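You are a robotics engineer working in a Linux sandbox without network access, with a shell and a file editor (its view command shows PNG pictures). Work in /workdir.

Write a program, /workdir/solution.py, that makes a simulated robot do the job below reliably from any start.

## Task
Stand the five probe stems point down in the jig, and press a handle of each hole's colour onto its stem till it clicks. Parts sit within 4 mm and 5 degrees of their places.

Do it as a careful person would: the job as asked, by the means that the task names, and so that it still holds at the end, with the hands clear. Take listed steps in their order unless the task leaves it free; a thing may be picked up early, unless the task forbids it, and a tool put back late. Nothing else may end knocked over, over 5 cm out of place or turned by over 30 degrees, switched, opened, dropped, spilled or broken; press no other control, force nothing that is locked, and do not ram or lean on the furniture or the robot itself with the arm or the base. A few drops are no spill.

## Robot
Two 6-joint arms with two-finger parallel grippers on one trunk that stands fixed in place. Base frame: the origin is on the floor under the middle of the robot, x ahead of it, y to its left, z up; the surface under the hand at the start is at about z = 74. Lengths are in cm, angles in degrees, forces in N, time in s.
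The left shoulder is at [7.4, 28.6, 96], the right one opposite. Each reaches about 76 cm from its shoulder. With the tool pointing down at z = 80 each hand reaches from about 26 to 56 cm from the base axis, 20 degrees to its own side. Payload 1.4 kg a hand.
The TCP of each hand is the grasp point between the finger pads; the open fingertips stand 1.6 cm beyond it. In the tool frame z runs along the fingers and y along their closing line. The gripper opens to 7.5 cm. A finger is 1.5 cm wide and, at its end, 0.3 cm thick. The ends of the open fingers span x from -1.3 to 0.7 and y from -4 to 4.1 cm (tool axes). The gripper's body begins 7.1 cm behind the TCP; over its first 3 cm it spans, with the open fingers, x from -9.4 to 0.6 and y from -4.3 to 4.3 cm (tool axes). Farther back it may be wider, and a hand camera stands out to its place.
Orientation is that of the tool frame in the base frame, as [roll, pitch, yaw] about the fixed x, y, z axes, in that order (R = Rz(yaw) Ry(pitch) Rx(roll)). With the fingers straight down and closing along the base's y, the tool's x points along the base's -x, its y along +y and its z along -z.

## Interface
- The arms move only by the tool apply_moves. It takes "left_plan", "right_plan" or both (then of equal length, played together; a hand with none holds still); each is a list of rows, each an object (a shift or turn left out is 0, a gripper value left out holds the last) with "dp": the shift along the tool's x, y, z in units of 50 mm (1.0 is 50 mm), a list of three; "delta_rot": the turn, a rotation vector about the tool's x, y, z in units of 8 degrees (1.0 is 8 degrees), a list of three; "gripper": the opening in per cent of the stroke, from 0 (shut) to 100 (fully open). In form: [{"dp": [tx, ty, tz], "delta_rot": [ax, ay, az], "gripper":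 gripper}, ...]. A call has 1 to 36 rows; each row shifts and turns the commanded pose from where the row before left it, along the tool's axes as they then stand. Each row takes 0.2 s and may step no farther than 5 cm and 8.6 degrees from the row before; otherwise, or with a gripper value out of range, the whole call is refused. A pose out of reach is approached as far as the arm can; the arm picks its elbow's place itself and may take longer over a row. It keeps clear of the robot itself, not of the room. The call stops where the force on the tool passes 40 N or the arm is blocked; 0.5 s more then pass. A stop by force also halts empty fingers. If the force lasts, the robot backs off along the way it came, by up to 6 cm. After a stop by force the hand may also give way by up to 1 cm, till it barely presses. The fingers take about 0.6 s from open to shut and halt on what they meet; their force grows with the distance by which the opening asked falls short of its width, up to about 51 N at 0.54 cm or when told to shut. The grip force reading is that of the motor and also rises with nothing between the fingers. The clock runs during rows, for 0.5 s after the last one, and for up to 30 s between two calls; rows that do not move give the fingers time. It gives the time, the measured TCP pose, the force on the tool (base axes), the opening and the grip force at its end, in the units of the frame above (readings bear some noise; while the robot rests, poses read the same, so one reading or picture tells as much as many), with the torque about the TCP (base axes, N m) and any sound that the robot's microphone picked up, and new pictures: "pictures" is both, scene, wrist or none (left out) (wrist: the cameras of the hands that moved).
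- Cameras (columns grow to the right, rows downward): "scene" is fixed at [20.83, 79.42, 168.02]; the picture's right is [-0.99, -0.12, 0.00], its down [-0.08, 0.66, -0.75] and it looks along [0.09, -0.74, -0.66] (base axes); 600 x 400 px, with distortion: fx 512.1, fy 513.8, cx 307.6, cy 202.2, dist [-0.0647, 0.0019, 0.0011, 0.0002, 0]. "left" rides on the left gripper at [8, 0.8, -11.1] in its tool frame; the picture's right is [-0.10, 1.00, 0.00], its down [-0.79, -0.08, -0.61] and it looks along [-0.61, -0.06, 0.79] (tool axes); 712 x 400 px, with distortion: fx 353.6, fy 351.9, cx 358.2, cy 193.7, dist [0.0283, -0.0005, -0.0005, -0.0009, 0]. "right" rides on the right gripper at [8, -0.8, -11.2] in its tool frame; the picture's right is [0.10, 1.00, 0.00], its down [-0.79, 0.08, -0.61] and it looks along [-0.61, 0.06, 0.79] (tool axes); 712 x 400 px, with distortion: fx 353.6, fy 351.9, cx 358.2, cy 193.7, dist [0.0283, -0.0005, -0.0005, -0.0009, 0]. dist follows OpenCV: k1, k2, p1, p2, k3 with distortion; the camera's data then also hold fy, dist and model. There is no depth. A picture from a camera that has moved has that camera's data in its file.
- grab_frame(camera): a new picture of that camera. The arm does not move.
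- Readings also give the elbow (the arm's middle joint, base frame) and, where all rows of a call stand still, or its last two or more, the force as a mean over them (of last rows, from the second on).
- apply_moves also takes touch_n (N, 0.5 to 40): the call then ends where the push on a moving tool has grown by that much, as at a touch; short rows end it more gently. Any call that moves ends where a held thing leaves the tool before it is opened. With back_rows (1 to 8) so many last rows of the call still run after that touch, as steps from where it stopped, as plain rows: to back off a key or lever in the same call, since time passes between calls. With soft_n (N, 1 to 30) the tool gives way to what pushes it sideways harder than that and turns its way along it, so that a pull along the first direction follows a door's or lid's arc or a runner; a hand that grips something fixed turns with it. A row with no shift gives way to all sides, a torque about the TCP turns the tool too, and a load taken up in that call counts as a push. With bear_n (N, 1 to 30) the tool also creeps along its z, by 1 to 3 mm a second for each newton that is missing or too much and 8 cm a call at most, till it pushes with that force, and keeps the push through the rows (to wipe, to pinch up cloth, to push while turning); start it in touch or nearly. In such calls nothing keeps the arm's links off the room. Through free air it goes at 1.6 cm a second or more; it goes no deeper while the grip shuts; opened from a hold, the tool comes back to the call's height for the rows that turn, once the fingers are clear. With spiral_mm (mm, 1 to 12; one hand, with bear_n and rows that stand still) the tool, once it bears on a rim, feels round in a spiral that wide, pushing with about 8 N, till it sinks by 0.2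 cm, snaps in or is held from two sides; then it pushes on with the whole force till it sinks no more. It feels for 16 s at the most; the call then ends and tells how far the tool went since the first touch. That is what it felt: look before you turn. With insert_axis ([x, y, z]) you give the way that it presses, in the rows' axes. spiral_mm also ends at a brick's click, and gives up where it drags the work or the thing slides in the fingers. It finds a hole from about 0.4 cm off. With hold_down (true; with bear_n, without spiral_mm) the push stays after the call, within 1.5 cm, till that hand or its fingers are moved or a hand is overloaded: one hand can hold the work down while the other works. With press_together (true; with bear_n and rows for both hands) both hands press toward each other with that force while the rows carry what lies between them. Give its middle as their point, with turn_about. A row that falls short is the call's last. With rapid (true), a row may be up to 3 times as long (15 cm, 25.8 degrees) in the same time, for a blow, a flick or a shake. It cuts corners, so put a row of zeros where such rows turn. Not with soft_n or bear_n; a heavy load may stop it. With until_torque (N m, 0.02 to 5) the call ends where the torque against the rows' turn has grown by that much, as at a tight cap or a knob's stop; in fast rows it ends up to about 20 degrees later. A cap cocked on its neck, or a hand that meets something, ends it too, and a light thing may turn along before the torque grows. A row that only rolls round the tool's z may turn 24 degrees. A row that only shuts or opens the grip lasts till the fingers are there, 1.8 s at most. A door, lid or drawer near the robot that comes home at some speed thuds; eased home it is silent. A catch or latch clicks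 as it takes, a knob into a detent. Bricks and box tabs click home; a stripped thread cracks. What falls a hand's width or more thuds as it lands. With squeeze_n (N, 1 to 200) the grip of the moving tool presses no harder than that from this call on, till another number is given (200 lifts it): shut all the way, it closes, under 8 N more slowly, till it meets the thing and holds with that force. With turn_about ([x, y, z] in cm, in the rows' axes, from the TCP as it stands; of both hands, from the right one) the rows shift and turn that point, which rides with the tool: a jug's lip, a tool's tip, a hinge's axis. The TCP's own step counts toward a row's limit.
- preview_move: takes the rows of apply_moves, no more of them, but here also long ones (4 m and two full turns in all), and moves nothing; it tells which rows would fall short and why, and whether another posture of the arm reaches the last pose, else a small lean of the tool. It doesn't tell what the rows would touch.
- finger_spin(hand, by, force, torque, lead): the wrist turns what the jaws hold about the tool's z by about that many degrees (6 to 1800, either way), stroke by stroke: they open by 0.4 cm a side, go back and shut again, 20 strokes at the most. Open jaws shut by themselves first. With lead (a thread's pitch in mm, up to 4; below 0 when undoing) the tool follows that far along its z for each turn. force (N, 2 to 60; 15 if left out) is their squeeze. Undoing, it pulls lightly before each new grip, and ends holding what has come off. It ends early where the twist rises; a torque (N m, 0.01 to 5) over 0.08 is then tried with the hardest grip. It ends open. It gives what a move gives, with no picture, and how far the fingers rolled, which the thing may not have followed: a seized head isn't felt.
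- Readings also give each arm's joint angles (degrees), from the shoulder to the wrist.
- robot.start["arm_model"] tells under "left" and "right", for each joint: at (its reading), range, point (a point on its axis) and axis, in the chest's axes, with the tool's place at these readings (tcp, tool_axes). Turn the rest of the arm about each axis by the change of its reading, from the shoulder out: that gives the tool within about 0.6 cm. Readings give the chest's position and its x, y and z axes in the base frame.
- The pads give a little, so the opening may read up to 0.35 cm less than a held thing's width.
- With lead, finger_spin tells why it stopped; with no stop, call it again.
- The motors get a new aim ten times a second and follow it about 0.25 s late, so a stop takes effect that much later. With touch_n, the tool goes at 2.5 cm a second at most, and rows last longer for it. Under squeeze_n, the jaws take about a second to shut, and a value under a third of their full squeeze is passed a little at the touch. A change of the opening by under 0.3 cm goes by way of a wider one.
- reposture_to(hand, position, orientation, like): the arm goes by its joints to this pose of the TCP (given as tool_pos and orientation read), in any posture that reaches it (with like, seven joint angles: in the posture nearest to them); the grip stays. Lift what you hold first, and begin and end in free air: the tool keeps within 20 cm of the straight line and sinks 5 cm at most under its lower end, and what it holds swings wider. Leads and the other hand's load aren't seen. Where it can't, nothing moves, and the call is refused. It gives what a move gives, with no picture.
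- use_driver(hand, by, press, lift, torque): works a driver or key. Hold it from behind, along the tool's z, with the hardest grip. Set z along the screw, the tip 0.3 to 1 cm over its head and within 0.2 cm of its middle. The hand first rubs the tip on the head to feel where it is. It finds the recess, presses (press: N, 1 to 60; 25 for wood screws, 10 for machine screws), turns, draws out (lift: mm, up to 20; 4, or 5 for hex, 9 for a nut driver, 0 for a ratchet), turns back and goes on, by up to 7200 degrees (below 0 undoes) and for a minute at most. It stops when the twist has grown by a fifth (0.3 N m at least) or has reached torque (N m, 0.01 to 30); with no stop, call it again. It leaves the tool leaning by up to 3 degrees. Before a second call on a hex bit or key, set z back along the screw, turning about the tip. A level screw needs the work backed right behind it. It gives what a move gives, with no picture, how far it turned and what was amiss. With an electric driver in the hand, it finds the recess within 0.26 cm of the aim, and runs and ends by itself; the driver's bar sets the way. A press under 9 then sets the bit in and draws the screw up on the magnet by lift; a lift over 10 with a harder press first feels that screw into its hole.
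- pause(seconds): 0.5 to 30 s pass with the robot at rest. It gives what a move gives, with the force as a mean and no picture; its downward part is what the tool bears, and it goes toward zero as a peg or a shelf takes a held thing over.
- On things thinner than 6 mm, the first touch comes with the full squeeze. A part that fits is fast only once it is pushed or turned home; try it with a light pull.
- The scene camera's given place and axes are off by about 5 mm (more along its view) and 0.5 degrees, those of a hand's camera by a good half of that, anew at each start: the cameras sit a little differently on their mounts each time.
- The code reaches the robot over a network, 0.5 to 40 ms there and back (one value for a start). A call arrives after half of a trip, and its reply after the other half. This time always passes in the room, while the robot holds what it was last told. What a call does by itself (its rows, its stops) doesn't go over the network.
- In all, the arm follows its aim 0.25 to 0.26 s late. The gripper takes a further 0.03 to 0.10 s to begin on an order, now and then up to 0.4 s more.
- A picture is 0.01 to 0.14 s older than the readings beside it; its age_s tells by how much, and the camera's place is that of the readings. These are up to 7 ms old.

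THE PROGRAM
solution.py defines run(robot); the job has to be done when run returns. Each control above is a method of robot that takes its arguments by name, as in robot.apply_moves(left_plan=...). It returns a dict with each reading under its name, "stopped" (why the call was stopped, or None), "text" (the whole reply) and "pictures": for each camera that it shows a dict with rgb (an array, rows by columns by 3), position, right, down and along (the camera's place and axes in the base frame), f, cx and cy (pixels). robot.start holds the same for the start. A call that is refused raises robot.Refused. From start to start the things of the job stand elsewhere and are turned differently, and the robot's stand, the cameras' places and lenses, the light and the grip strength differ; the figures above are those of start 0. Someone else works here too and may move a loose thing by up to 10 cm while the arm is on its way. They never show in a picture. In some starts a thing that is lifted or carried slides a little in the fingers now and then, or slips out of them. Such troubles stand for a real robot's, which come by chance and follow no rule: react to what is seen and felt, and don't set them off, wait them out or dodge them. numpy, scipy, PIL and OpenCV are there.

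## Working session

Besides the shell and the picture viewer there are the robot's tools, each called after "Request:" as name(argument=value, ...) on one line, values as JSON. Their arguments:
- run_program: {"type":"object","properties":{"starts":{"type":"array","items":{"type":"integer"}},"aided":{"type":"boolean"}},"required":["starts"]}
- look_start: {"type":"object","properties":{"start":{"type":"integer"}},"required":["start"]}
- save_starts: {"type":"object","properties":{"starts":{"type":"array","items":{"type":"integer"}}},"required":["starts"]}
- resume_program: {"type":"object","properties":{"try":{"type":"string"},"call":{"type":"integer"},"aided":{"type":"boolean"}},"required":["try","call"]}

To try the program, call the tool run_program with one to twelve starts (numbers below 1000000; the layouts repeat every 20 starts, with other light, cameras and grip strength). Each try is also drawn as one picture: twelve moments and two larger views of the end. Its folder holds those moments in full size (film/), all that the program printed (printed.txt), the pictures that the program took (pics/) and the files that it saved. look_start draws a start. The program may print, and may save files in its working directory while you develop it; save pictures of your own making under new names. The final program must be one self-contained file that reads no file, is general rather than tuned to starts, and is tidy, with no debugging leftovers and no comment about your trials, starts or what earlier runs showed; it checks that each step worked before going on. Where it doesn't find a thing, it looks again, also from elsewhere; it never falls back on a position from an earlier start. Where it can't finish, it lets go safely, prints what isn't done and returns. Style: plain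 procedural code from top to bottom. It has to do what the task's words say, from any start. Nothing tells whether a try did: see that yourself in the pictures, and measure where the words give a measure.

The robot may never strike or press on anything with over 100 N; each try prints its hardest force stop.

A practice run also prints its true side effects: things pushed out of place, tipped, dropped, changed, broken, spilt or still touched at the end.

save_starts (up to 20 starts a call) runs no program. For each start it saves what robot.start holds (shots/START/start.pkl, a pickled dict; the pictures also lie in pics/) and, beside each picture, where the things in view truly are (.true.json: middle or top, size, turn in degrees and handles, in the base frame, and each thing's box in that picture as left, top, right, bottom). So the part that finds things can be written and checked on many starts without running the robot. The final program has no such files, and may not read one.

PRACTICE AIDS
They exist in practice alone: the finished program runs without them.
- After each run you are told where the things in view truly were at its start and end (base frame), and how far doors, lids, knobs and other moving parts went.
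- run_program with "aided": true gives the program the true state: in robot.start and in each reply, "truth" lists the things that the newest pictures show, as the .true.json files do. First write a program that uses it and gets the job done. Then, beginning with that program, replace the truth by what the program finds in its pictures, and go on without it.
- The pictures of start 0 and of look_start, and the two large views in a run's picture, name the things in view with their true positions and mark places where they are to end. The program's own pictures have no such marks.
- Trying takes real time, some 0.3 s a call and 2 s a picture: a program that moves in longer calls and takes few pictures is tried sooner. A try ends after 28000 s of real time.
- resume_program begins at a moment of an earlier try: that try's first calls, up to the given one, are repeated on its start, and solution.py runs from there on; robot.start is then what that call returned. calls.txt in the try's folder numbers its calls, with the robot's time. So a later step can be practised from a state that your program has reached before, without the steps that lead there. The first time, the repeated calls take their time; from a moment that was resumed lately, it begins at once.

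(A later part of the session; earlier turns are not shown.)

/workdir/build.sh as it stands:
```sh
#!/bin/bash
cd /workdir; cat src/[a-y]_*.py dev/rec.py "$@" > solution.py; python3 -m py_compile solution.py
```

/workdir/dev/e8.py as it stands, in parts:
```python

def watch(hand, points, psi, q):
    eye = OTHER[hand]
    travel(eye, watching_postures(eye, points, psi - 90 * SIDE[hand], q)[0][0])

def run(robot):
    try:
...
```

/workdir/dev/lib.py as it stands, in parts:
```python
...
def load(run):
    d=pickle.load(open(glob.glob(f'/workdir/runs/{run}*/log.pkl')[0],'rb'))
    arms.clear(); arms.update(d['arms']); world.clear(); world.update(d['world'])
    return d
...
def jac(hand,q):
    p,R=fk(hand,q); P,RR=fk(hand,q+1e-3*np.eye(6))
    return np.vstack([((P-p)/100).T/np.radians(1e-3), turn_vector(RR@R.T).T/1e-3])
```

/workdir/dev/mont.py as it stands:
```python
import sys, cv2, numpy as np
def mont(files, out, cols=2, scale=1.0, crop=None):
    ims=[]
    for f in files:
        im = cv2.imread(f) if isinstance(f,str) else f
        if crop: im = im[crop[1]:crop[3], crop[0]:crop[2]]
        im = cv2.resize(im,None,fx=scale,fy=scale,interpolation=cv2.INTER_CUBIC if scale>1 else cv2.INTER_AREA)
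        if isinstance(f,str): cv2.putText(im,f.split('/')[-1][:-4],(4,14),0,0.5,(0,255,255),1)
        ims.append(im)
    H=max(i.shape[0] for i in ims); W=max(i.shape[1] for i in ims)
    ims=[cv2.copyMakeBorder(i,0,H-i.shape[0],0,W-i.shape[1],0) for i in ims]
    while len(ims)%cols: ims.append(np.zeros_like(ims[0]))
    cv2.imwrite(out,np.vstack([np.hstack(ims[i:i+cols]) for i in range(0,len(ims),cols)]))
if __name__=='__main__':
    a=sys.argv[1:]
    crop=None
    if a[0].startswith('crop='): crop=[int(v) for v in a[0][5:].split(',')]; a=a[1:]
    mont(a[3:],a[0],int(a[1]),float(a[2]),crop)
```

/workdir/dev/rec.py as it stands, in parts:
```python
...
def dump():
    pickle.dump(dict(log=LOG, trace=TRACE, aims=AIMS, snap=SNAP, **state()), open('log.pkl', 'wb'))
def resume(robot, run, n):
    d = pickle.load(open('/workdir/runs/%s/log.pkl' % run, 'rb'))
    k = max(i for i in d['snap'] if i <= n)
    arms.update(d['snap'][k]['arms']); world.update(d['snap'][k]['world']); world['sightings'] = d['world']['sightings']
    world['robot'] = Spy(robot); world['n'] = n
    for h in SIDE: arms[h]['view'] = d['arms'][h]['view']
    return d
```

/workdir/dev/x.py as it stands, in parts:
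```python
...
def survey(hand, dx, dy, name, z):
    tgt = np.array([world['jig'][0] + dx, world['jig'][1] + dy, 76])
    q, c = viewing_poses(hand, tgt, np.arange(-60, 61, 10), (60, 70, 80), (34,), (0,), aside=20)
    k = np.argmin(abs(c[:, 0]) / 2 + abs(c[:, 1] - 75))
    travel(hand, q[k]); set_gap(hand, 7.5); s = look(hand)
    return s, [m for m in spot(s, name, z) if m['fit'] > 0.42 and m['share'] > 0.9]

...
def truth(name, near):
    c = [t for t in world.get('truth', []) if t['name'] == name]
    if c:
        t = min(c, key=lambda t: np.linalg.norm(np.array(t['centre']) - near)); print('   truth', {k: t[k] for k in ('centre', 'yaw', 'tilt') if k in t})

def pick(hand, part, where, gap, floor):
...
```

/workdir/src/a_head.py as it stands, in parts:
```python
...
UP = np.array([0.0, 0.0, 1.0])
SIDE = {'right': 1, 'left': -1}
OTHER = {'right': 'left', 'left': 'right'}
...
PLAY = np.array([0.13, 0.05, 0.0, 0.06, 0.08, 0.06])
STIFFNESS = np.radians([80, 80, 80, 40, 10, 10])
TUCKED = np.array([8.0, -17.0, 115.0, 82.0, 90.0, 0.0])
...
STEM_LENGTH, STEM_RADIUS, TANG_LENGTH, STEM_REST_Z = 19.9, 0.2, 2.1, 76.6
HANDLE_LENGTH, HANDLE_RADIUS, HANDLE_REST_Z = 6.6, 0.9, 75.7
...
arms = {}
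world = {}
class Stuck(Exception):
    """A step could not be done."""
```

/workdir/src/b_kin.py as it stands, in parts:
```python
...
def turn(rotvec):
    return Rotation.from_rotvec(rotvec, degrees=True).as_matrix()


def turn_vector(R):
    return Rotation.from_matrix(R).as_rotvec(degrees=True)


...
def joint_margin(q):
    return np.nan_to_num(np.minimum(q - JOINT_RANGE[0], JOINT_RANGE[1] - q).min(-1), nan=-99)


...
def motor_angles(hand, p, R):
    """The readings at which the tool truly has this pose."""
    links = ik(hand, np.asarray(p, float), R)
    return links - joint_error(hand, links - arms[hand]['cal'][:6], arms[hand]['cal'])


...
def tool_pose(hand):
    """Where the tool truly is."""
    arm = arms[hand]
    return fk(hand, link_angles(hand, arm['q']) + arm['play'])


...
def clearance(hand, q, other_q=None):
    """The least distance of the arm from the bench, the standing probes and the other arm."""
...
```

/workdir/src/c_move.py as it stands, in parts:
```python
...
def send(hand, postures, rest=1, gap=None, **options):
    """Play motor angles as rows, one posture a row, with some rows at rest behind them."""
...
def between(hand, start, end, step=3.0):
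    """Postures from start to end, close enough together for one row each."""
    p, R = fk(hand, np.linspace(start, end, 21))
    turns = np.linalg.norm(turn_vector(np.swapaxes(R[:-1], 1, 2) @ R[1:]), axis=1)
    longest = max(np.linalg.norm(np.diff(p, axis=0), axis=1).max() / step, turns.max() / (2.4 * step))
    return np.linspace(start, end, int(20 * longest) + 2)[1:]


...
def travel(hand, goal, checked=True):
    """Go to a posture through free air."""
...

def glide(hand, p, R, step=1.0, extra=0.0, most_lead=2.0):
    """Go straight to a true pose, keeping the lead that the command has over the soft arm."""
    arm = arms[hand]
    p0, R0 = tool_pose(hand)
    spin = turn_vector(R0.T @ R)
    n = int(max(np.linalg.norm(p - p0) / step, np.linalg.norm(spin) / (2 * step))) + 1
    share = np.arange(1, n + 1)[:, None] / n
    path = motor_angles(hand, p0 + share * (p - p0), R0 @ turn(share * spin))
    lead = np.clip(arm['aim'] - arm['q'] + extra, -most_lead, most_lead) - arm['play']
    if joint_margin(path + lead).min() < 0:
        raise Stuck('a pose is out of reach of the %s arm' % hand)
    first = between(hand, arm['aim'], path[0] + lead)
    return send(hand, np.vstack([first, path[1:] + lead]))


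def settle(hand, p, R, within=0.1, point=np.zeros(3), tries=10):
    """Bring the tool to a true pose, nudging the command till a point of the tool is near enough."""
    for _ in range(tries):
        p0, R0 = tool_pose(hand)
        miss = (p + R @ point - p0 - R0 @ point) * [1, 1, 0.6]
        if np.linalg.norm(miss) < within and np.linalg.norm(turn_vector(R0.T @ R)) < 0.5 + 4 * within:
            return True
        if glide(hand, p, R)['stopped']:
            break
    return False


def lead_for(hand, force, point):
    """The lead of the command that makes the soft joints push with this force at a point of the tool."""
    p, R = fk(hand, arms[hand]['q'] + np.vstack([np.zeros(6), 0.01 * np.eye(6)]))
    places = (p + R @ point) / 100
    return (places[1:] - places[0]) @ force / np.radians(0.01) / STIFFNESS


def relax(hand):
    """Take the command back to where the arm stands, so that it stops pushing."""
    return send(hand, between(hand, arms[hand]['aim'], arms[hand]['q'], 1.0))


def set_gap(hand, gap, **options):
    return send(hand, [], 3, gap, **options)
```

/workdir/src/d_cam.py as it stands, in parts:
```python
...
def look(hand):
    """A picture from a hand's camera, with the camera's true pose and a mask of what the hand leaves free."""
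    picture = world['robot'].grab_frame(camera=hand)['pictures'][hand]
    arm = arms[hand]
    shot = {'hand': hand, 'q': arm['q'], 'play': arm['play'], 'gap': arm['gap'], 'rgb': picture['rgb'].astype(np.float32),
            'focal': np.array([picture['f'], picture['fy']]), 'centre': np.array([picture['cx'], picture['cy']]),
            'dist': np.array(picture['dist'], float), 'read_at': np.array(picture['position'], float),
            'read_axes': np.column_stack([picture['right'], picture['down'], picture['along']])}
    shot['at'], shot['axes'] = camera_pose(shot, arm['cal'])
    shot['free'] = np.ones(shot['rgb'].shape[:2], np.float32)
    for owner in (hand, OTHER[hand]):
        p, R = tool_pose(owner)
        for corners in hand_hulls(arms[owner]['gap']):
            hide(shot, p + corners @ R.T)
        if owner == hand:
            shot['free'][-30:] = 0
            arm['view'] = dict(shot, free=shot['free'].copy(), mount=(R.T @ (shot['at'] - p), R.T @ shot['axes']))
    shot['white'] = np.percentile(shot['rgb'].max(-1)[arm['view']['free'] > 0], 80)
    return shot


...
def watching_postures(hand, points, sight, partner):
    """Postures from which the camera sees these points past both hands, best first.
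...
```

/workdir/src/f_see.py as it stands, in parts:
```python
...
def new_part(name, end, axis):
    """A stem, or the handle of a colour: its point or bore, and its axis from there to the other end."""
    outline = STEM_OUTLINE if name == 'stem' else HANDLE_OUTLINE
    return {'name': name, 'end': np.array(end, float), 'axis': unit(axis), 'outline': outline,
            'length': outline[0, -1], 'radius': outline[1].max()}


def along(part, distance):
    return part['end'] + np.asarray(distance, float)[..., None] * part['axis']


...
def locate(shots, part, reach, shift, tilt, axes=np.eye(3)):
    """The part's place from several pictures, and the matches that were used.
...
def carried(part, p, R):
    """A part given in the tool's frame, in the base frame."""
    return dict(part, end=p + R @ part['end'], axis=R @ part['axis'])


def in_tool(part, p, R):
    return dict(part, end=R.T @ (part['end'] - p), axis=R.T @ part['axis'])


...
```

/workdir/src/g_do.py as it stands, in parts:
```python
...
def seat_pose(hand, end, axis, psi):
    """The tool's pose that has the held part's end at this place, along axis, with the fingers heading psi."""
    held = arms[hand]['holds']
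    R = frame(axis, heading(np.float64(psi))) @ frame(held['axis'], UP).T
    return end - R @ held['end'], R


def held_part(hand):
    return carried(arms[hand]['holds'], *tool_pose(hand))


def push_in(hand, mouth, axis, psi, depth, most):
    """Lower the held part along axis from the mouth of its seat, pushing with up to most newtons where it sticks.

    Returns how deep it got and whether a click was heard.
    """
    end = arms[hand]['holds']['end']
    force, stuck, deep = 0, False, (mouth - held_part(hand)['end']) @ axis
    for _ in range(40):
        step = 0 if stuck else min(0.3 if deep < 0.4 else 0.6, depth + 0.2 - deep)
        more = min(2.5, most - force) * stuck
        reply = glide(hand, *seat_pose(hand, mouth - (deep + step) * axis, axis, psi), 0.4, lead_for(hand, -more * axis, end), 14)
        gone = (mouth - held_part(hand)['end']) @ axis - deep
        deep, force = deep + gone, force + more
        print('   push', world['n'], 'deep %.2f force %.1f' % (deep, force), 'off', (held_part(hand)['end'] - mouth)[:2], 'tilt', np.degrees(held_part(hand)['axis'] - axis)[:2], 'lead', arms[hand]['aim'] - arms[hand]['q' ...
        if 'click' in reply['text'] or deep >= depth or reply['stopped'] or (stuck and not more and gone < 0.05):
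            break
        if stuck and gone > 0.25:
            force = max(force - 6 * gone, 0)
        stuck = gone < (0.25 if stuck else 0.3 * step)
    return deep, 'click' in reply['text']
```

```bash
cd /workdir; sed 's/np.float32//g' runs/013_start0/printed.txt | cut -c1-250 | tail -n +7 | head -120
```

```text
held [8.76 0.1  3.64] [-0.94 -0.01 -0.34]
lifted n 74 p [ 25.79 -22.61  84.17] pitch 68.9 lead [ 0.23 -0.53 -1.06  0.81  0.07  0.26] F [1.4, 0.4, -3.6] gap 0.3 50.9
   watch left 1509 [ -65.   38.   20. -105.] 1.0 [20.25 42.77 79.39 21.3  40.7  68.84]
seen [-0.17  0.11  1.55] [-0.   -0.02  1.  ] held [9.18 0.23 3.72] [-0.94 -0.03 -0.35] [('right', (0.47543302), (0.15055804), (0.0)), ('left', (0.54751855), (0.6729664), (0.31244764))]
HOVER at call 81
OFF (0, 0)
   push 92 deep -0.39 force 0.0 off [-0.05  0.09] tilt [0.1  0.13] lead [-0.22 -0.27 -0.66  0.08  0.15 -0.14] F [ 0.   0.  -1.6]
   push 93 deep -0.36 force 2.5 off [-0.05  0.03] tilt [0.14 0.15] lead [-0.2   0.5   0.16  0.53  0.38 -0.01] F [ 0.8 -0.3  0.6]
   push 94 deep 0.32 force 5.0 off [-0.69 -0.26] tilt [1.16 0.6 ] lead [-0.27  1.26  0.2   0.64  0.36  0.06] F [-0.9  0.4  3. ]
   push 95 deep 0.68 force 1.0 off [-0.23 -0.07] tilt [0.36 0.23] lead [-0.28  1.58  0.08  0.13  0.53  0.19] F [-1.1 -0.6  3.3]
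   push 96 deep 1.51 force 1.0 off [-0.09  0.01] tilt [0.39 0.18] lead [-0.31  1.29  0.26 -0.17  0.56  0.19] F [-0.5  0.1  3.5]
   truth {'centre': [47.9, -9.8, 88.5], 'yaw': -152.0, 'tilt': 2}
OFF (0.2, 0)
   push 110 deep -0.32 force 0.0 off [-0.07 -0.09] tilt [0.15 0.06] lead [-0.09  0.11  0.82 -1.72  0.27 -0.14] F [1.2 0.7 2.1]
   push 111 deep 0.11 force 2.5 off [-0.46 -0.31] tilt [0.47 0.25] lead [-0.14  0.97  0.56 -0.58  0.12 -0.23] F [-0.2  0.4  3.7]
   push 112 deep 0.65 force 0.0 off [-0.31 -0.17] tilt [0.38 0.2 ] lead [-0.2   1.09  0.08 -0.64  0.07 -0.2 ] F [-3.1 -1.4  3.4]
   push 113 deep 1.63 force 0.0 off [-0.21 -0.04] tilt [0.5  0.17] lead [-0.11  0.68 -0.   -0.68  0.25 -0.24] F [-0.9  0.1  3. ]
   truth {'centre': [47.9, -9.8, 88.4], 'yaw': -152.0, 'tilt': 2}
OFF (-0.2, 0)
   push 127 deep 0.11 force 0.0 off [-0.31 -0.13] tilt [0.73 0.41] lead [-0.26  1.05 -0.33 -1.07 -0.57  0.41] F [-3.3 -1.2  1.7]
   push 128 deep 0.31 force 0.0 off [0.09 0.05] tilt [0.02 0.04] lead [-0.3   1.09  0.01 -1.48 -0.56  0.43] F [-1.   0.2  2.6]
   push 129 deep 0.38 force 0.0 off [0.29 0.13] tilt [-0.43 -0.18] lead [-0.31  1.01  0.39 -1.3  -0.59  0.45] F [-0.5  0.5  4.1]
   push 130 deep 0.68 force 2.5 off [-0.06  0.07] tilt [ 0.05 -0.07] lead [-0.37  1.19  0.85  0.21 -0.41  0.42] F [-0.4  0.3  4.2]
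   push 131 deep 1.28 force 0.7 off [-0.02  0.09] tilt [-0.03 -0.11] lead [-0.33  1.15  0.82  0.48 -0.25  0.41] F [0.6 1.9 4.3]
   push 132 deep 1.69 force 0.7 off [0.03 0.1 ] tilt [-0.03 -0.11] lead [-0.32  1.05  0.91  0.58 -0.01  0.4 ] F [1.1 1.  3.5]
   truth {'centre': [47.8, -9.8, 88.4], 'yaw': -152.0, 'tilt': 2}
OFF (0, 0.2)
   push 146 deep -0.39 force 0.0 off [-0.01  0.01] tilt [0.09 0.11] lead [-0.12  0.49 -0.34  0.09 -0.16  0.47] F [-1.9 -1.3 -0.6]
   push 147 deep -0.23 force 0.0 off [-0.06 -0.03] tilt [0.28 0.2 ] lead [-0.1   0.92  0.   -1.   -0.14  0.51] F [-2.6 -1.5  2.7]
   push 148 deep 0.17 force 0.0 off [-0.11 -0.06] tilt [0.56 0.33] lead [-0.16  1.    0.4  -2.01 -0.23  0.55] F [-1.2 -0.3  2.8]
   push 149 deep 0.20 force 0.0 off [0.18 0.1 ] tilt [-0.49 -0.25] lead [-0.2   1.15  0.42 -1.61 -0.26  0.51] F [-0.7 -0.1  4. ]
   push 150 deep 0.82 force 2.5 off [-0.29 -0.11] tilt [0.24 0.05] lead [-0.38  1.17  0.27  0.57 -0.39  0.45] F [ 0.8 -0.3  2.2]
   push 151 deep 1.44 force 0.0 off [-0.21 -0.08] tilt [0.32 0.1 ] lead [-0.31  1.55  0.1   0.03 -0.55  0.37] F [0.  0.3 3. ]
   push 152 deep 2.14 force 0.0 off [-0.18 -0.06] tilt [0.41 0.14] lead [-0.34  0.94 -0.07  0.4  -0.61  0.29] F [0.4 0.  3.6]
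   truth {'centre': [47.8, -9.8, 87.9], 'yaw': -152.0, 'tilt': 2}
OFF (0, -0.2)
   push 166 deep -0.20 force 0.0 off [-0.27 -0.05] tilt [0.51 0.35] lead [ 0.03  1.07  0.24 -0.83 -0.12  0.08] F [-0.1 -0.3  2.9]
   push 167 deep 0.34 force 0.0 off [-0.24 -0.04] tilt [0.52 0.36] lead [-0.09  1.02  0.27 -1.31 -0.14  0.21] F [-0.7 -0.9  3.3]
   push 168 deep 0.57 force 0.0 off [0.06 0.15] tilt [-0.27 -0.08] lead [-0.1   0.94  0.27 -0.94  0.08  0.29] F [0.4 0.8 3.6]
   push 169 deep 0.66 force 0.0 off [0.33 0.22] tilt [-0.99 -0.43] lead [-0.13  1.22  0.27 -0.13  0.22  0.37] F [-2.1 -0.6  6.7]
   push 170 deep 0.70 force 2.5 off [0.29 0.24] tilt [-0.94 -0.51] lead [-0.14  1.14  0.59  3.    0.49  0.42] F [-1.6  0.   4.1]
   push 171 deep 1.07 force 5.0 off [-0.1   0.16] tilt [ 0.04 -0.46] lead [-0.23  1.15  0.84  5.09  0.61  0.07] F [1.6 1.  2. ]
   push 172 deep 1.55 force 2.8 off [-0.14  0.14] tilt [ 0.32 -0.33] lead [-0.26  1.53  0.91  4.61  0.86 -0.3 ] F [0.6 0.7 4.3]
   truth {'centre': [47.9, -9.9, 88.6], 'yaw': -152.0, 'tilt': 1}
OFF (0.35, 0)
   push 185 deep 0.08 force 0.0 off [-0.26 -0.02] tilt [0.55 0.28] lead [ 0.16  0.87 -0.85  0.31 -0.23  0.23] F [-2.6 -1.8  1.4]
   push 186 deep 0.61 force 0.0 off [-0.35 -0.06] tilt [0.95 0.43] lead [ 0.08  1.08 -0.6  -1.07 -0.09  0.25] F [-1.9 -0.9  3.1]
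   push 187 deep 0.70 force 0.0 off [0.28 0.25] tilt [-0.39 -0.24] lead [ 0.09  1.54  0.03 -1.68  0.34  0.3 ] F [-2.7 -0.7  5.6]
   push 188 deep 1.15 force 2.5 off [-0.02  0.18] tilt [-0.12 -0.34] lead [0.07 1.23 0.34 0.87 0.65 0.17] F [0.  1.1 4.1]
   push 189 deep 1.66 force 0.0 off [0.03 0.22] tilt [ 0.1  -0.32] lead [ 0.06  1.14  0.6   0.76  0.9  -0.06] F [ 0.7 -1.   2.6]
   truth {'centre': [48.3, -9.7, 88.4], 'yaw': -153.0, 'tilt': 3}
OFF (-0.35, 0)
   push 196 deep -0.85 force 0.0 off [0.23 0.13] tilt [-0.77 -0.31] lead [ 0.36 -0.1   0.23 -1.23  0.35 -0.27] F [ 2.6  0.2 -0.8]
   push 197 deep -0.55 force 2.5 off [-0.08  0.01] tilt [-0.28 -0.07] lead [ 0.2   0.14  0.21  0.98  0.11 -0.3 ] F [ 1.8  0.8 -0.2]
   push 198 deep -0.31 force 0.7 off [-0.33 -0.08] tilt [0.25 0.19] lead [ 0.    0.86 -0.17  0.33 -0.18 -0.35] F [-0.1 -0.6  2.2]
   push 199 deep 0.49 force 0.7 off [-0.58 -0.2 ] tilt [1.17 0.63] lead [ 0.02  0.98 -0.37 -0.79 -0.34 -0.37] F [-3.2 -1.2  3. ]
   push 200 deep 0.55 force 0.7 off [0.46 0.27] tilt [-1.   -0.42] lead [-0.09  1.1  -0.03 -0.16 -0.6  -0.37] F [-1.2 -0.4  5.1]
   push 201 deep 0.64 force 3.2 off [0.46 0.27] tilt [-0.99 -0.42] lead [-0.31  0.63  0.66  3.   -0.93 -0.43] F [2.7 0.5 2.7]
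   push 202 deep 0.66 force 5.0 off [0.43 0.28] tilt [-1.   -0.33] lead [-0.34  0.18  1.18  5.6  -0.72 -0.18] F [3.4 2.3 0.8]
   push 203 deep 0.68 force 5.0 off [0.2  0.18] tilt [-0.48 -0.15] lead [-0.34 -0.3   1.22  6.59 -0.4  -0.02] F [ 5.5  3.7 -2.3]
   truth {'centre': [47.7, -9.8, 89.4], 'yaw': -153.0, 'tilt': 2}
OFF (0, 0.35)
   push 217 deep -0.04 force 0.0 off [-0.03 -0.02] tilt [0.26 0.25] lead [-0.44  0.53 -0.32 -0.62 -0.46 -0.46] F [-1.5 -0.7  2.7]
   push 218 deep -0.06 force 0.0 off [0.12 0.05] tilt [-0.01  0.12] lead [-0.49  1.    0.23 -1.66 -0.58 -0.4 ] F [-1.7  0.9  3.1]
   push 219 deep 0.49 force 2.5 off [-0.25 -0.07] tilt [0.5 0.2] lead [-0.39  1.12  0.6  -0.39 -0.2  -0.3 ] F [-1.1  0.8  3.6]
   push 220 deep 1.10 force 0.0 off [ 0.05 -0.05] tilt [-0.03  0.1 ] lead [-0.23  1.09  0.68 -0.45  0.07 -0.04] F [0.9 1.1 3.7]
   push 221 deep 1.58 force 0.0 off [ 0.12 -0.1 ] tilt [-0.25  0.08] lead [-0.13  1.2   0.69 -0.36  0.02  0.15] F [0.7 0.9 3.3]
   truth {'centre': [48.0, -9.6, 88.5], 'yaw': -153.0, 'tilt': 2}
OFF (0, -0.35)
   push 235 deep -0.12 force 0.0 off [-0.16 -0.22] tilt [0.42 0.37] lead [ 0.28  0.66  0.55 -1.63  0.33 -0.02] F [ 0.9 -0.7  2.8]
   push 236 deep 0.50 force 2.5 off [-0.36 -0.18] tilt [0.57 0.45] lead [ 0.17  0.87  0.7  -0.45  0.14  0.07] F [ 0.9 -1.3  3.7]
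   push 237 deep 0.52 force 0.0 off [0.38 0.29] tilt [-1.26 -0.36] lead [-0.14  1.14  0.66  0.63 -0.25  0.12] F [ 1.1 -0.6  5.5]
   push 238 deep 0.55 force 2.5 off [0.34 0.28] tilt [-1.25 -0.37] lead [-0.39  0.94  0.89  4.2  -0.45  0.22] F [ 0.8 -0.7  2.6]
   push 239 deep 0.59 force 5.0 off [0.3  0.27] tilt [-1.14 -0.44] lead [-0.4   0.79  1.06  7.66 -0.6   0.28] F [1.6 1.2 3.6]
   push 240 deep 0.65 force 5.0 off [0.01 0.11] tilt [-0.3  -0.06] lead [-0.57  0.63  0.82  8.39 -0.7   0.33] F [1.3 1.6 1.1]
   push 241 deep 0.65 force 5.0 off [-0.08  0.08] tilt [0.27 0.15] lead [-0.7   0.74  1.09  7.72 -0.66  0.38] F [1.5 2.2 0.6]
   truth {'centre': [47.9, -10.1, 89.5], 'yaw': -153.0, 'tilt': 2}
   push 255 deep -0.12 force 0.0 off [-0.    0.08] tilt [ 0.2  -0.08] lead [-0.08  0.92 -0.55 -1.22 -0.12 -0.29] F [-2.8 -2.3  3.1]
   push 256 deep 0.48 force 2.5 off [-0.31 -0.01] tilt [0.83 0.2 ] lead [ 0.1   1.04  0.07 -0.5   0.12 -0.39] F [-0.1 -0.5  3.9]
   push 257 deep 0.99 force 0.0 off [0.11 0.16] tilt [ 0.09 -0.11] lead [-0.07  0.99  0.57 -0.98  0.03 -0.51] F [ 0.9 -0.1  4.1]
   push 258 deep 1.37 force 0.0 off [0.15 0.18] tilt [-0.28 -0.28] lead [-0.05  1.07  0.78 -0.87  0.17 -0.63] F [0.6 1.7 3.7]
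   push 259 deep 1.66 force 0.0 off [0.17 0.18] tilt [-0.84 -0.52] lead [-0.13  1.17  0.4   0.39  0.21 -0.72] F [1.  1.  2.9]
   push 260 deep 1.84 force 0.0 off [0.18 0.16] tilt [-0.78 -0.43] lead [-0.09  1.53  0.16  1.18  0.46 -0.72] F [-0.5  0.5  3. ]
   push 261 deep 2.30 force 0.0 off [0.15 0.13] tilt [-0.61 -0.33] lead [-0.32  1.37 -0.07  2.26  0.4  -0.77] F [ 0.5 -0.5  3.3]
   push 262 deep 2.77 force 0.0 off [0.15 0.13] tilt [-0.43 -0.25] lead [-0.3   1.27 -0.1   2.9   0.55 -0.75] F [-0.6 -1.1  2.5]
   push 263 deep 3.21 force 0.0 off [0.14 0.12] tilt [-0.25 -0.16] lead [-0.3   1.32  0.06  3.    0.66 -0.73] F [-1.1  0.3  4.2]
   push 264 deep 3.74 force 0.0 off [0.11 0.1 ] tilt [-0.19 -0.08] lead [-0.24  1.21  0.21  3.18  0.83 -0.67] F [-0.6 -0.1  4.6]
   push 265 deep 4.14 force 0.0 off [0.14 0.11] tilt [-0.2  -0.08] lead [-0.3   1.4   0.47  2.97  0.79 -0.64] F [0.6 1.2 3.8]
   push 266 deep 4.46 force 0.0 off [0.13 0.08] tilt [-0.3  -0.11] lead [-0.38  1.78  0.57  2.82  0.83 -0.61] F [-0.8 -0.8  5.9]
   push 267 deep 4.96 force 0.0 off [0.16 0.07] tilt [-0.59 -0.22] lead [-0.36  1.51  0.39  3.9   0.81 -0.56] F [-1.  -0.5  7.4]
   push 268 deep 5.17 force 0.0 off [0.14 0.07] tilt [-0.59 -0.22] lead [-0.35  2.01  0.19  4.24  0.82 -0.53] F [-2.7  0.   7. ]
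   push 269 deep 5.23 force 0.0 off [0.21 0.08] tilt [-0.78 -0.29] lead [-0.35  2.71 -0.04  4.61  0.73 -0.52] F [-7.2 -2.1 11.1]
   push 270 deep 5.28 force 2.5 off [0.22 0.1 ] tilt [-0.84 -0.38] lead [-0.31  2.65  0.25  7.51  0.82 -0.53] F [-7.4 -1.8 11.6]
   push 271 deep 5.29 force 5.0 off [0.19 0.13] tilt [-0.8  -0.42] lead [-0.34  2.73  0.53 10.18  0.84 -0.54] F [-5.  -2.   9.8]
   push 272 deep 5.44 force 7.5 off [0.04 0.09] tilt [-0.39 -0.33] lead [-0.44  2.85  0.82 12.48  0.8  -0.65] F [-4.4 -2.5  8.9]
   push 273 deep 5.55 force 10.0 off [-0.06  0.08] tilt [ 0.05 -0.16] lead [-0.38  3.45  1.32 13.66  1.   -0.75] F [-3.7 -1.5  9.7]
   push 274 deep 5.59 force 12.5 off [-0.08  0.08] tilt [ 0.11 -0.17] lead [-0.48  4.1   1.85 14.15  0.97 -0.92] F [-3.1 -0.2 13.4]
   push 275 deep 5.66 force 15.0 off [-0.11  0.07] tilt [-0.01 -0.23] lead [-0.47  4.74  2.15 14.63  1.22 -1.07] F [-2.7 -0.2 15.7]
   push 276 deep 5.63 force 15.0 off [-0.09  0.08] tilt [-0.1  -0.27] lead [-0.49  4.76  1.84 14.51  1.38 -1.23] F [-4.6 -2.  13.6]
   truth {'centre': [48.0, -9.8, 84.9], 'yaw': -153.0, 'tilt': 2}
STOOD at call 281
```

```bash
cd /workdir/dev; python3 - <<'E'
from lib import *
d=load('013_start0')
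X=[];Y=[];W=[];JJ=[]
for n,h,aim,q,F,T in d['aims']:
    if h=='right' and 81<n<278:
        X.append(aim-q); Y.append(-jac(h,q).T@np.r_[F,T]); W.append(np.r_[F,T]); JJ.append(jac(h,q))
        if n>262 or n in(201,202,203,239,240,241): print(n,aim-q,'tau',Y[-1],F,T)
X=np.array(X);Y=np.array(Y);W=np.array(W);JJ=np.array(JJ)
for j in range(6):
    k=np.polyfit(X[:,j],Y[:,j],1); print(j+1,k,'Nm/rad %.1f'%(k[0]*57.3),'resid %.3f'%np.std(Y[:,j]-np.polyval(k,X[:,j])))
B=np.linalg.lstsq(np.c_[X,np.ones(len(X))],W,rcond=None)[0]; print(B.T); print(np.std(W-np.c_[X,np.ones(len(X))]@B,0))
print(-np.linalg.inv(JJ[-5].T)*np.radians([80,80,80,10,10,10]))
E
```

```text
201 [-0.31  0.63  0.66  3.   -0.93 -0.43] tau [ 0.4   1.37  1.84  0.9  -0.18  0.02] [2.7, 0.5, 2.7] [0.01, -0.02, -0.06]
202 [-0.34  0.18  1.18  5.6  -0.72 -0.18] tau [-0.22  0.81  1.78  0.83  0.07 -0.05] [3.4, 2.3, 0.8] [0.1, -0.18, -0.04]
203 [-0.34 -0.3   1.22  6.59 -0.4  -0.02] tau [-0.4  -0.25  1.59  0.6   0.18 -0.09] [5.5, 3.7, -2.3] [0.19, -0.3, 0.0]
239 [-0.4   0.79  1.06  7.66 -0.6   0.28] tau [-0.13  1.79  2.02  1.09 -0.    0.04] [1.6, 1.2, 3.6] [-0.03, -0.11, -0.05]
240 [-0.57  0.63  0.82  8.39 -0.7   0.33] tau [-0.35  0.82  1.22  0.68  0.08  0.01] [1.3, 1.6, 1.1] [0.04, -0.23, -0.05]
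241 [-0.7   0.74  1.09  7.72 -0.66  0.38] tau [-0.54  0.62  1.16  0.61  0.15 -0.06] [1.5, 2.2, 0.6] [0.07, -0.2, -0.07]
263 [-0.3   1.32  0.06  3.    0.66 -0.73] tau [-0.33  1.87  1.25  0.9   0.13 -0.14] [-1.1, 0.3, 4.2] [0.14, -0.03, -0.02]
264 [-0.24  1.21  0.21  3.18  0.83 -0.67] tau [-0.08  2.13  1.51  1.08  0.05 -0.1 ] [-0.6, -0.1, 4.6] [0.16, -0.09, 0.0]
265 [-0.3   1.4   0.47  2.97  0.79 -0.64] tau [-0.37  1.96  1.81  1.12  0.15 -0.14] [0.6, 1.2, 3.8] [0.17, -0.11, -0.01]
266 [-0.38  1.78  0.57  2.82  0.83 -0.61] tau [ 0.09  2.45  1.53  1.1   0.03 -0.05] [-0.8, -0.8, 5.9] [0.07, 0.09, 0.08]
267 [-0.36  1.51  0.39  3.9   0.81 -0.56] tau [-0.09  3.01  1.88  1.34  0.11 -0.11] [-1.0, -0.5, 7.4] [0.08, 0.19, 0.09]
268 [-0.35  2.01  0.19  4.24  0.82 -0.53] tau [-0.61  2.73  1.33  1.15  0.27 -0.14] [-2.7, 0.0, 7.0] [0.07, 0.14, 0.06]
269 [-0.35  2.71 -0.04  4.61  0.73 -0.52] tau [-0.58  3.76  0.69  1.24  0.22 -0.21] [-7.2, -2.1, 11.1] [0.02, 0.39, 0.0]
270 [-0.31  2.65  0.25  7.51  0.82 -0.53] tau [-0.71  3.99  0.84  1.36  0.23 -0.21] [-7.4, -1.8, 11.6] [0.0, 0.36, -0.04]
271 [-0.34  2.73  0.53 10.18  0.84 -0.54] tau [-0.2   3.59  1.14  1.37  0.1  -0.16] [-5.0, -2.0, 9.8] [0.09, 0.21, 0.02]
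272 [-0.44  2.85  0.82 12.48  0.8  -0.65] tau [ 0.11  3.31  1.04  1.29  0.   -0.14] [-4.4, -2.5, 8.9] [0.14, 0.13, 0.03]
273 [-0.38  3.45  1.32 13.66  1.   -0.75] tau [-0.15  3.92  1.82  1.72  0.1  -0.2 ] [-3.7, -1.5, 9.7] [0.23, 0.01, 0.02]
274 [-0.48  4.1   1.85 14.15  0.97 -0.92] tau [-0.52  5.58  3.28  2.56  0.21 -0.24] [-3.1, -0.2, 13.4] [0.19, 0.09, -0.02]
275 [-0.47  4.74  2.15 14.63  1.22 -1.07] tau [-0.46  6.4   3.89  2.88  0.17 -0.14] [-2.7, -0.2, 15.7] [0.01, 0.25, 0.0]
276 [-0.49  4.76  1.84 14.51  1.38 -1.23] tau [-0.1   5.35  2.52  2.29  0.05 -0.17] [-4.6, -2.0, 13.6] [0.13, 0.14, -0.01]
1 [0.89 0.08] Nm/rad 50.8 resid 0.275
2 [ 1.29 -0.14] Nm/rad 74.0 resid 0.473
3 [1.34 0.48] Nm/rad 76.9 resid 0.462
4 [0.13 0.13] Nm/rad 7.5 resid 0.504
5 [ 0. -0.] Nm/rad 0.2 resid 0.127
6 [ 0.13 -0.  ] Nm/rad 7.3 resid 0.050
[[ 1.77 -1.96  2.85 -0.03 -0.19 -0.3   0.95]
 [-1.62 -1.01  1.47 -0.04  0.11 -0.1   0.29]
 [-0.7   3.02  0.65 -0.09  0.19 -0.45 -0.14]
 [ 0.01 -0.03 -0.    0.01  0.01 -0.09  0.01]
 [-0.06  0.06 -0.   -0.02  0.06 -0.04 -0.02]
 [-0.01 -0.   -0.   -0.    0.05  0.03 -0.  ]]
[0.96 0.69 0.96 0.04 0.08 0.03]
[[ 2.   -2.46  5.36 -0.36  0.24  0.07]
 [-3.96 -1.23  2.71 -0.19 -0.47 -0.15]
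 [ 0.    6.19  0.11 -0.79  0.    0.  ]
 [ 0.36 -0.42 -0.32  0.17  0.09 -0.14]
 [ 0.18  0.93  0.63 -0.35  0.05 -0.07]
 [ 0.65  0.01 -0.03  0.01  0.24  0.08]]
```

```bash
cd /workdir && python3 - <<'E'
s=open('src/a_head.py').read()
s=s.replace("STIFFNESS = np.radians([80, 80, 80, 40, 10, 10])","STIFFNESS = np.radians([80, 80, 80, 10, 10, 10])\nFRICTION = np.array([0.3, 0.75, 0.5, 0.7, 0.35, 0.4])")
open('src/a_head.py','w').write(s)
s=open('src/c_move.py').read()
old=s[s.index("def glide("):s.index("def settle(")]
new='''def glide(hand, p, R, step=1.0, load=None):
    """Go straight to a true pose, keeping the lead that the command has over the soft arm.

    In free air the lead is made to overcome the joints' friction; in touch, load is added to it.
    """
    arm = arms[hand]
    p0, R0 = tool_pose(hand)
    spin = turn_vector(R0.T @ R)
    n = int(max(np.linalg.norm(p - p0) / step, np.linalg.norm(spin) / (2 * step))) + 1
    share = np.arange(1, n + 1)[:, None] / n
    path = motor_angles(hand, p0 + share * (p - p0), R0 @ turn(share * spin))
    lead = arm['aim'] - arm['q']
    if load is None:
        wanted = path[-1] - arm['q'] - arm['play']
        way = np.sign(wanted) * (abs(wanted) > 0.12)
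        lead = np.clip(np.where(way, way * np.maximum(way * lead, FRICTION), lead), -2.5, 2.5)
    else:
        lead = lead + load
    path += lead - arm['play']
    if joint_margin(path).min() < 0:
        raise Stuck('a pose is out of reach of the %s arm' % hand)
    return send(hand, np.vstack([between(hand, arm['aim'], path[0], 1.5), path[1:]]))


'''
s=s.replace(old,new)
open('src/c_move.py','w').write(s)
s=open('src/g_do.py').read()
old=s[s.index("def push_in("):]
new='''def push_in(hand, mouth, axis, psi, depth, most):
    """Lower the held part along axis into the mouth of its seat, pushing with up to most newtons where it sticks.

    Returns how deep it got and whether a click was heard.
    """
    end = arms[hand]['holds']['end']
    force, stuck, touched, deep = 0, False, False, (mouth - held_part(hand)['end']) @ axis
    for _ in range(60):
        step = 0 if stuck else 0.6
        more = min(1.0 + force / 6, most - force) * stuck
        load = lead_for(hand, -more * axis, end) if touched else None
        reply = glide(hand, *seat_pose(hand, mouth - (deep + step) * axis, axis, psi), 0.35, load)
        gone = (mouth - held_part(hand)['end']) @ axis - deep
        deep, force = deep + gone, force + more
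        print('   push', world['n'], 'deep %.2f force %.1f' % (deep, force), 'off', (held_part(hand)['end'] - mouth)[:2], 'tilt', np.degrees(held_part(hand)['axis'] - axis)[:2], 'lead', arms[hand]['aim'] - arms[hand]['q'], 'F', arms[hand]['force'])  #D
        if 'spy' in world: world['spy']()  #D
        if 'click' in reply['text'] or deep >= depth or reply['stopped'] or (stuck and not more and gone < 0.05):
            break
        if stuck:
            force = max(force - 1.5 * max(gone - 0.1, 0), 0)
        stuck = gone < 0.25 and deep > -0.6
        touched = touched or stuck
    return deep, 'click' in reply['text']

'''
s=s.replace(old,new)
open('src/g_do.py','w').write(s)
s=open('dev/x.py').read()
s+='''
def watch(hand, points, psi, q):
    eye = OTHER[hand]
    travel(eye, watching_postures(eye, points, psi - 90 * SIDE[hand], q)[0][0])
'''
open('dev/x.py','w').write(s)
E
cat > dev/e9.py <<'E'
def run(robot):
    try:
        resume(robot, '013_start0', 281)
        hole = world['holes'][2]; hole['top'] = 94.9
        s, f = survey('right', -16, 8, hole['colour'], HANDLE_REST_Z)
        hand = 'right'; psi = 20
        pick(hand, f[0]['part'], 3.9, 3.3, 75.0)
        top = hole['at'] + 15.5 * UP
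        p, R = seat_pose(hand, top + 1.8 * UP, UP, psi)
        qh = motor_angles(hand, p, R); print(qh, clearance(hand, qh))
        travel(hand, motor_angles(hand, p + 2 * UP, R))
        watch(hand, top + np.arange(-8, 9.1, 1.5)[:, None] * UP, psi, qh)
        stem = new_part('stem', hole['at'] - 4.45 * UP, UP)
        settle(hand, p, R, 0.1, arms[hand]['holds']['end'])
        for k in range(2):
            shots = [look(hand), look('left')]
            pose = tool_pose(hand)
            stem, ms = locate(shots, stem, (0.6, 0.5, 3), (0.3, 0.3, 0.2), (2, 2, 2))
            print('stem top', along(stem, STEM_LENGTH) - hole['at'], stem['axis'], [(m['hand'], m['fit'], m['share']) for m in ms])
            part, ms = locate(shots, carried(arms[hand]['holds'], *pose), (0.6, 0.6, 6), (0.3, 0.3, 0.3), (5, 2, 5), pose[1])
            arms[hand]['holds'] = in_tool(part, *pose)
            top = along(stem, STEM_LENGTH)
            print('seen', part['end'] - top, part['axis'], 'held', arms[hand]['holds']['end'], arms[hand]['holds']['axis'], [(m['hand'], m['fit'], m['share']) for m in ms])
            truth('probe stem', along(stem, 10)); truth(hole['colour'] + ' handle', top)
            settle(hand, *seat_pose(hand, top + 1.5 * UP, UP, psi), 0.08, arms[hand]['holds']['end'])
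        world['top'] = top
        print('HOVER at call', world['n'])
        def spy():
            look('left'); truth(hole['colour'] + ' handle', top)
        world['spy'] = spy
        print(push_in(hand, top, UP, psi, 5, 25))
        del world['spy']
        print(world['reply']['text'])
        relax(hand); spy()
        set_gap(hand, 3.0); arms[hand]['holds'] = None; spy()
    finally:
        world.pop('spy', 0)
        dump()
E
./build.sh dev/x.py dev/e9.py
```

```text
(no output)
```

Request:
resume_program(try="013_start0", call=281, aided=true)

```text
start 0: the program crashed; ended at 353 s after 3 calls; force stops 0; side effects: none; picture: runs/014_start0/film.png
truly, at the start (base frame, cm): probe stem middle [23.5, -21.4, 76.6], turned 90.0 degrees; probe stem middle [27.1, -21.6, 76.6], turned 90.0 degrees; probe stem middle [30.7, -21.8, 76.6], turned 90.0 degrees; probe stem middle [34.3, -21.4, 76.6], turned 90.0 degrees; probe stem middle [37.9, -21.6, 76.6], turned 90.0 degrees; red handle middle [36.0, 5.2, 75.7], turned 102.0 degrees; yellow handle middle [29.2, 2.9, 75.7], turned 102.0 degrees; green handle middle [39.4, 6.4, 75.7], turned 102.0 degrees; blue handle middle [25.8, 1.8, 75.7], turned 102.0 degrees; black handle middle [32.6, 4.1, 75.7], turned 102.0 degrees; handle board middle [32.6, 4.1, 74.5], turned -71.0 degrees; red hose plug middle [25.2, 14.9, 74.7], turned 90.0 degrees; blue hose plug middle [33.8, 14.9, 74.7], turned 90.0 degrees; stem rest middle [30.7, -21.6, 75.4], turned -90.0 degrees; yellow hose plug middle [29.5, 18.9, 74.7], turned 90.0 degrees; green hose plug middle [38.1, 18.9, 74.7], turned 90.0 degrees
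truly, at the end (base frame, cm): probe stem middle [23.4, -21.4, 76.6], turned 32.0 degrees; probe stem middle [47.9, -10.0, 84.9], turned -153.0 degrees; probe stem middle [30.6, -21.8, 76.6], turned 22.0 degrees; probe stem middle [34.2, -21.4, 76.6], turned 24.0 degrees; probe stem middle [37.8, -21.6, 76.6], turned 23.0 degrees; red handle middle [36.0, 5.2, 75.7], turned 102.0 degrees; yellow handle middle [29.2, 2.9, 75.7], turned 102.0 degrees; green handle middle [39.4, 6.4, 75.7], turned 102.0 degrees; blue handle middle [25.8, 1.8, 75.7], turned 102.0 degrees; black handle middle [32.6, 4.1, 75.7], turned 102.0 degrees; handle board middle [32.6, 4.1, 74.5], turned -71.0 degrees; yellow hose plug middle [29.5, 18.9, 74.7], turned 90.0 degrees; red hose plug middle [25.2, 14.9, 74.7], turned 90.0 degrees; stem rest middle [30.6, -21.6, 75.4], turned -90.0 degrees; blue hose plug middle [33.8, 14.9, 74.7], turned 90.0 degrees; green hose plug middle [38.1, 18.9, 74.7], turned 90.0 degrees
Traceback (most recent call last):
  File "solution.py", line 906, in run
    pick(hand, f[0]['part'], 3.9, 3.3, 75.0)
               ~^^^
IndexError: list index out of range
```

```bash
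cd /workdir; ls runs; sed 's/np.float32//g' runs/014*/printed.txt | cut -c1-250 | head -90
```

```text
002_start1
003_start0
004_start0
004_start5
005_start0
006_start0
006_start11
007_start0
007_start11
008_start0
009_start0
010_start0
011_start0
012_start0
013_start0
014_start0
Traceback (most recent call last):
  File "solution.py", line 906, in run
    pick(hand, f[0]['part'], 3.9, 3.3, 75.0)
               ~^^^
IndexError: list index out of range
```

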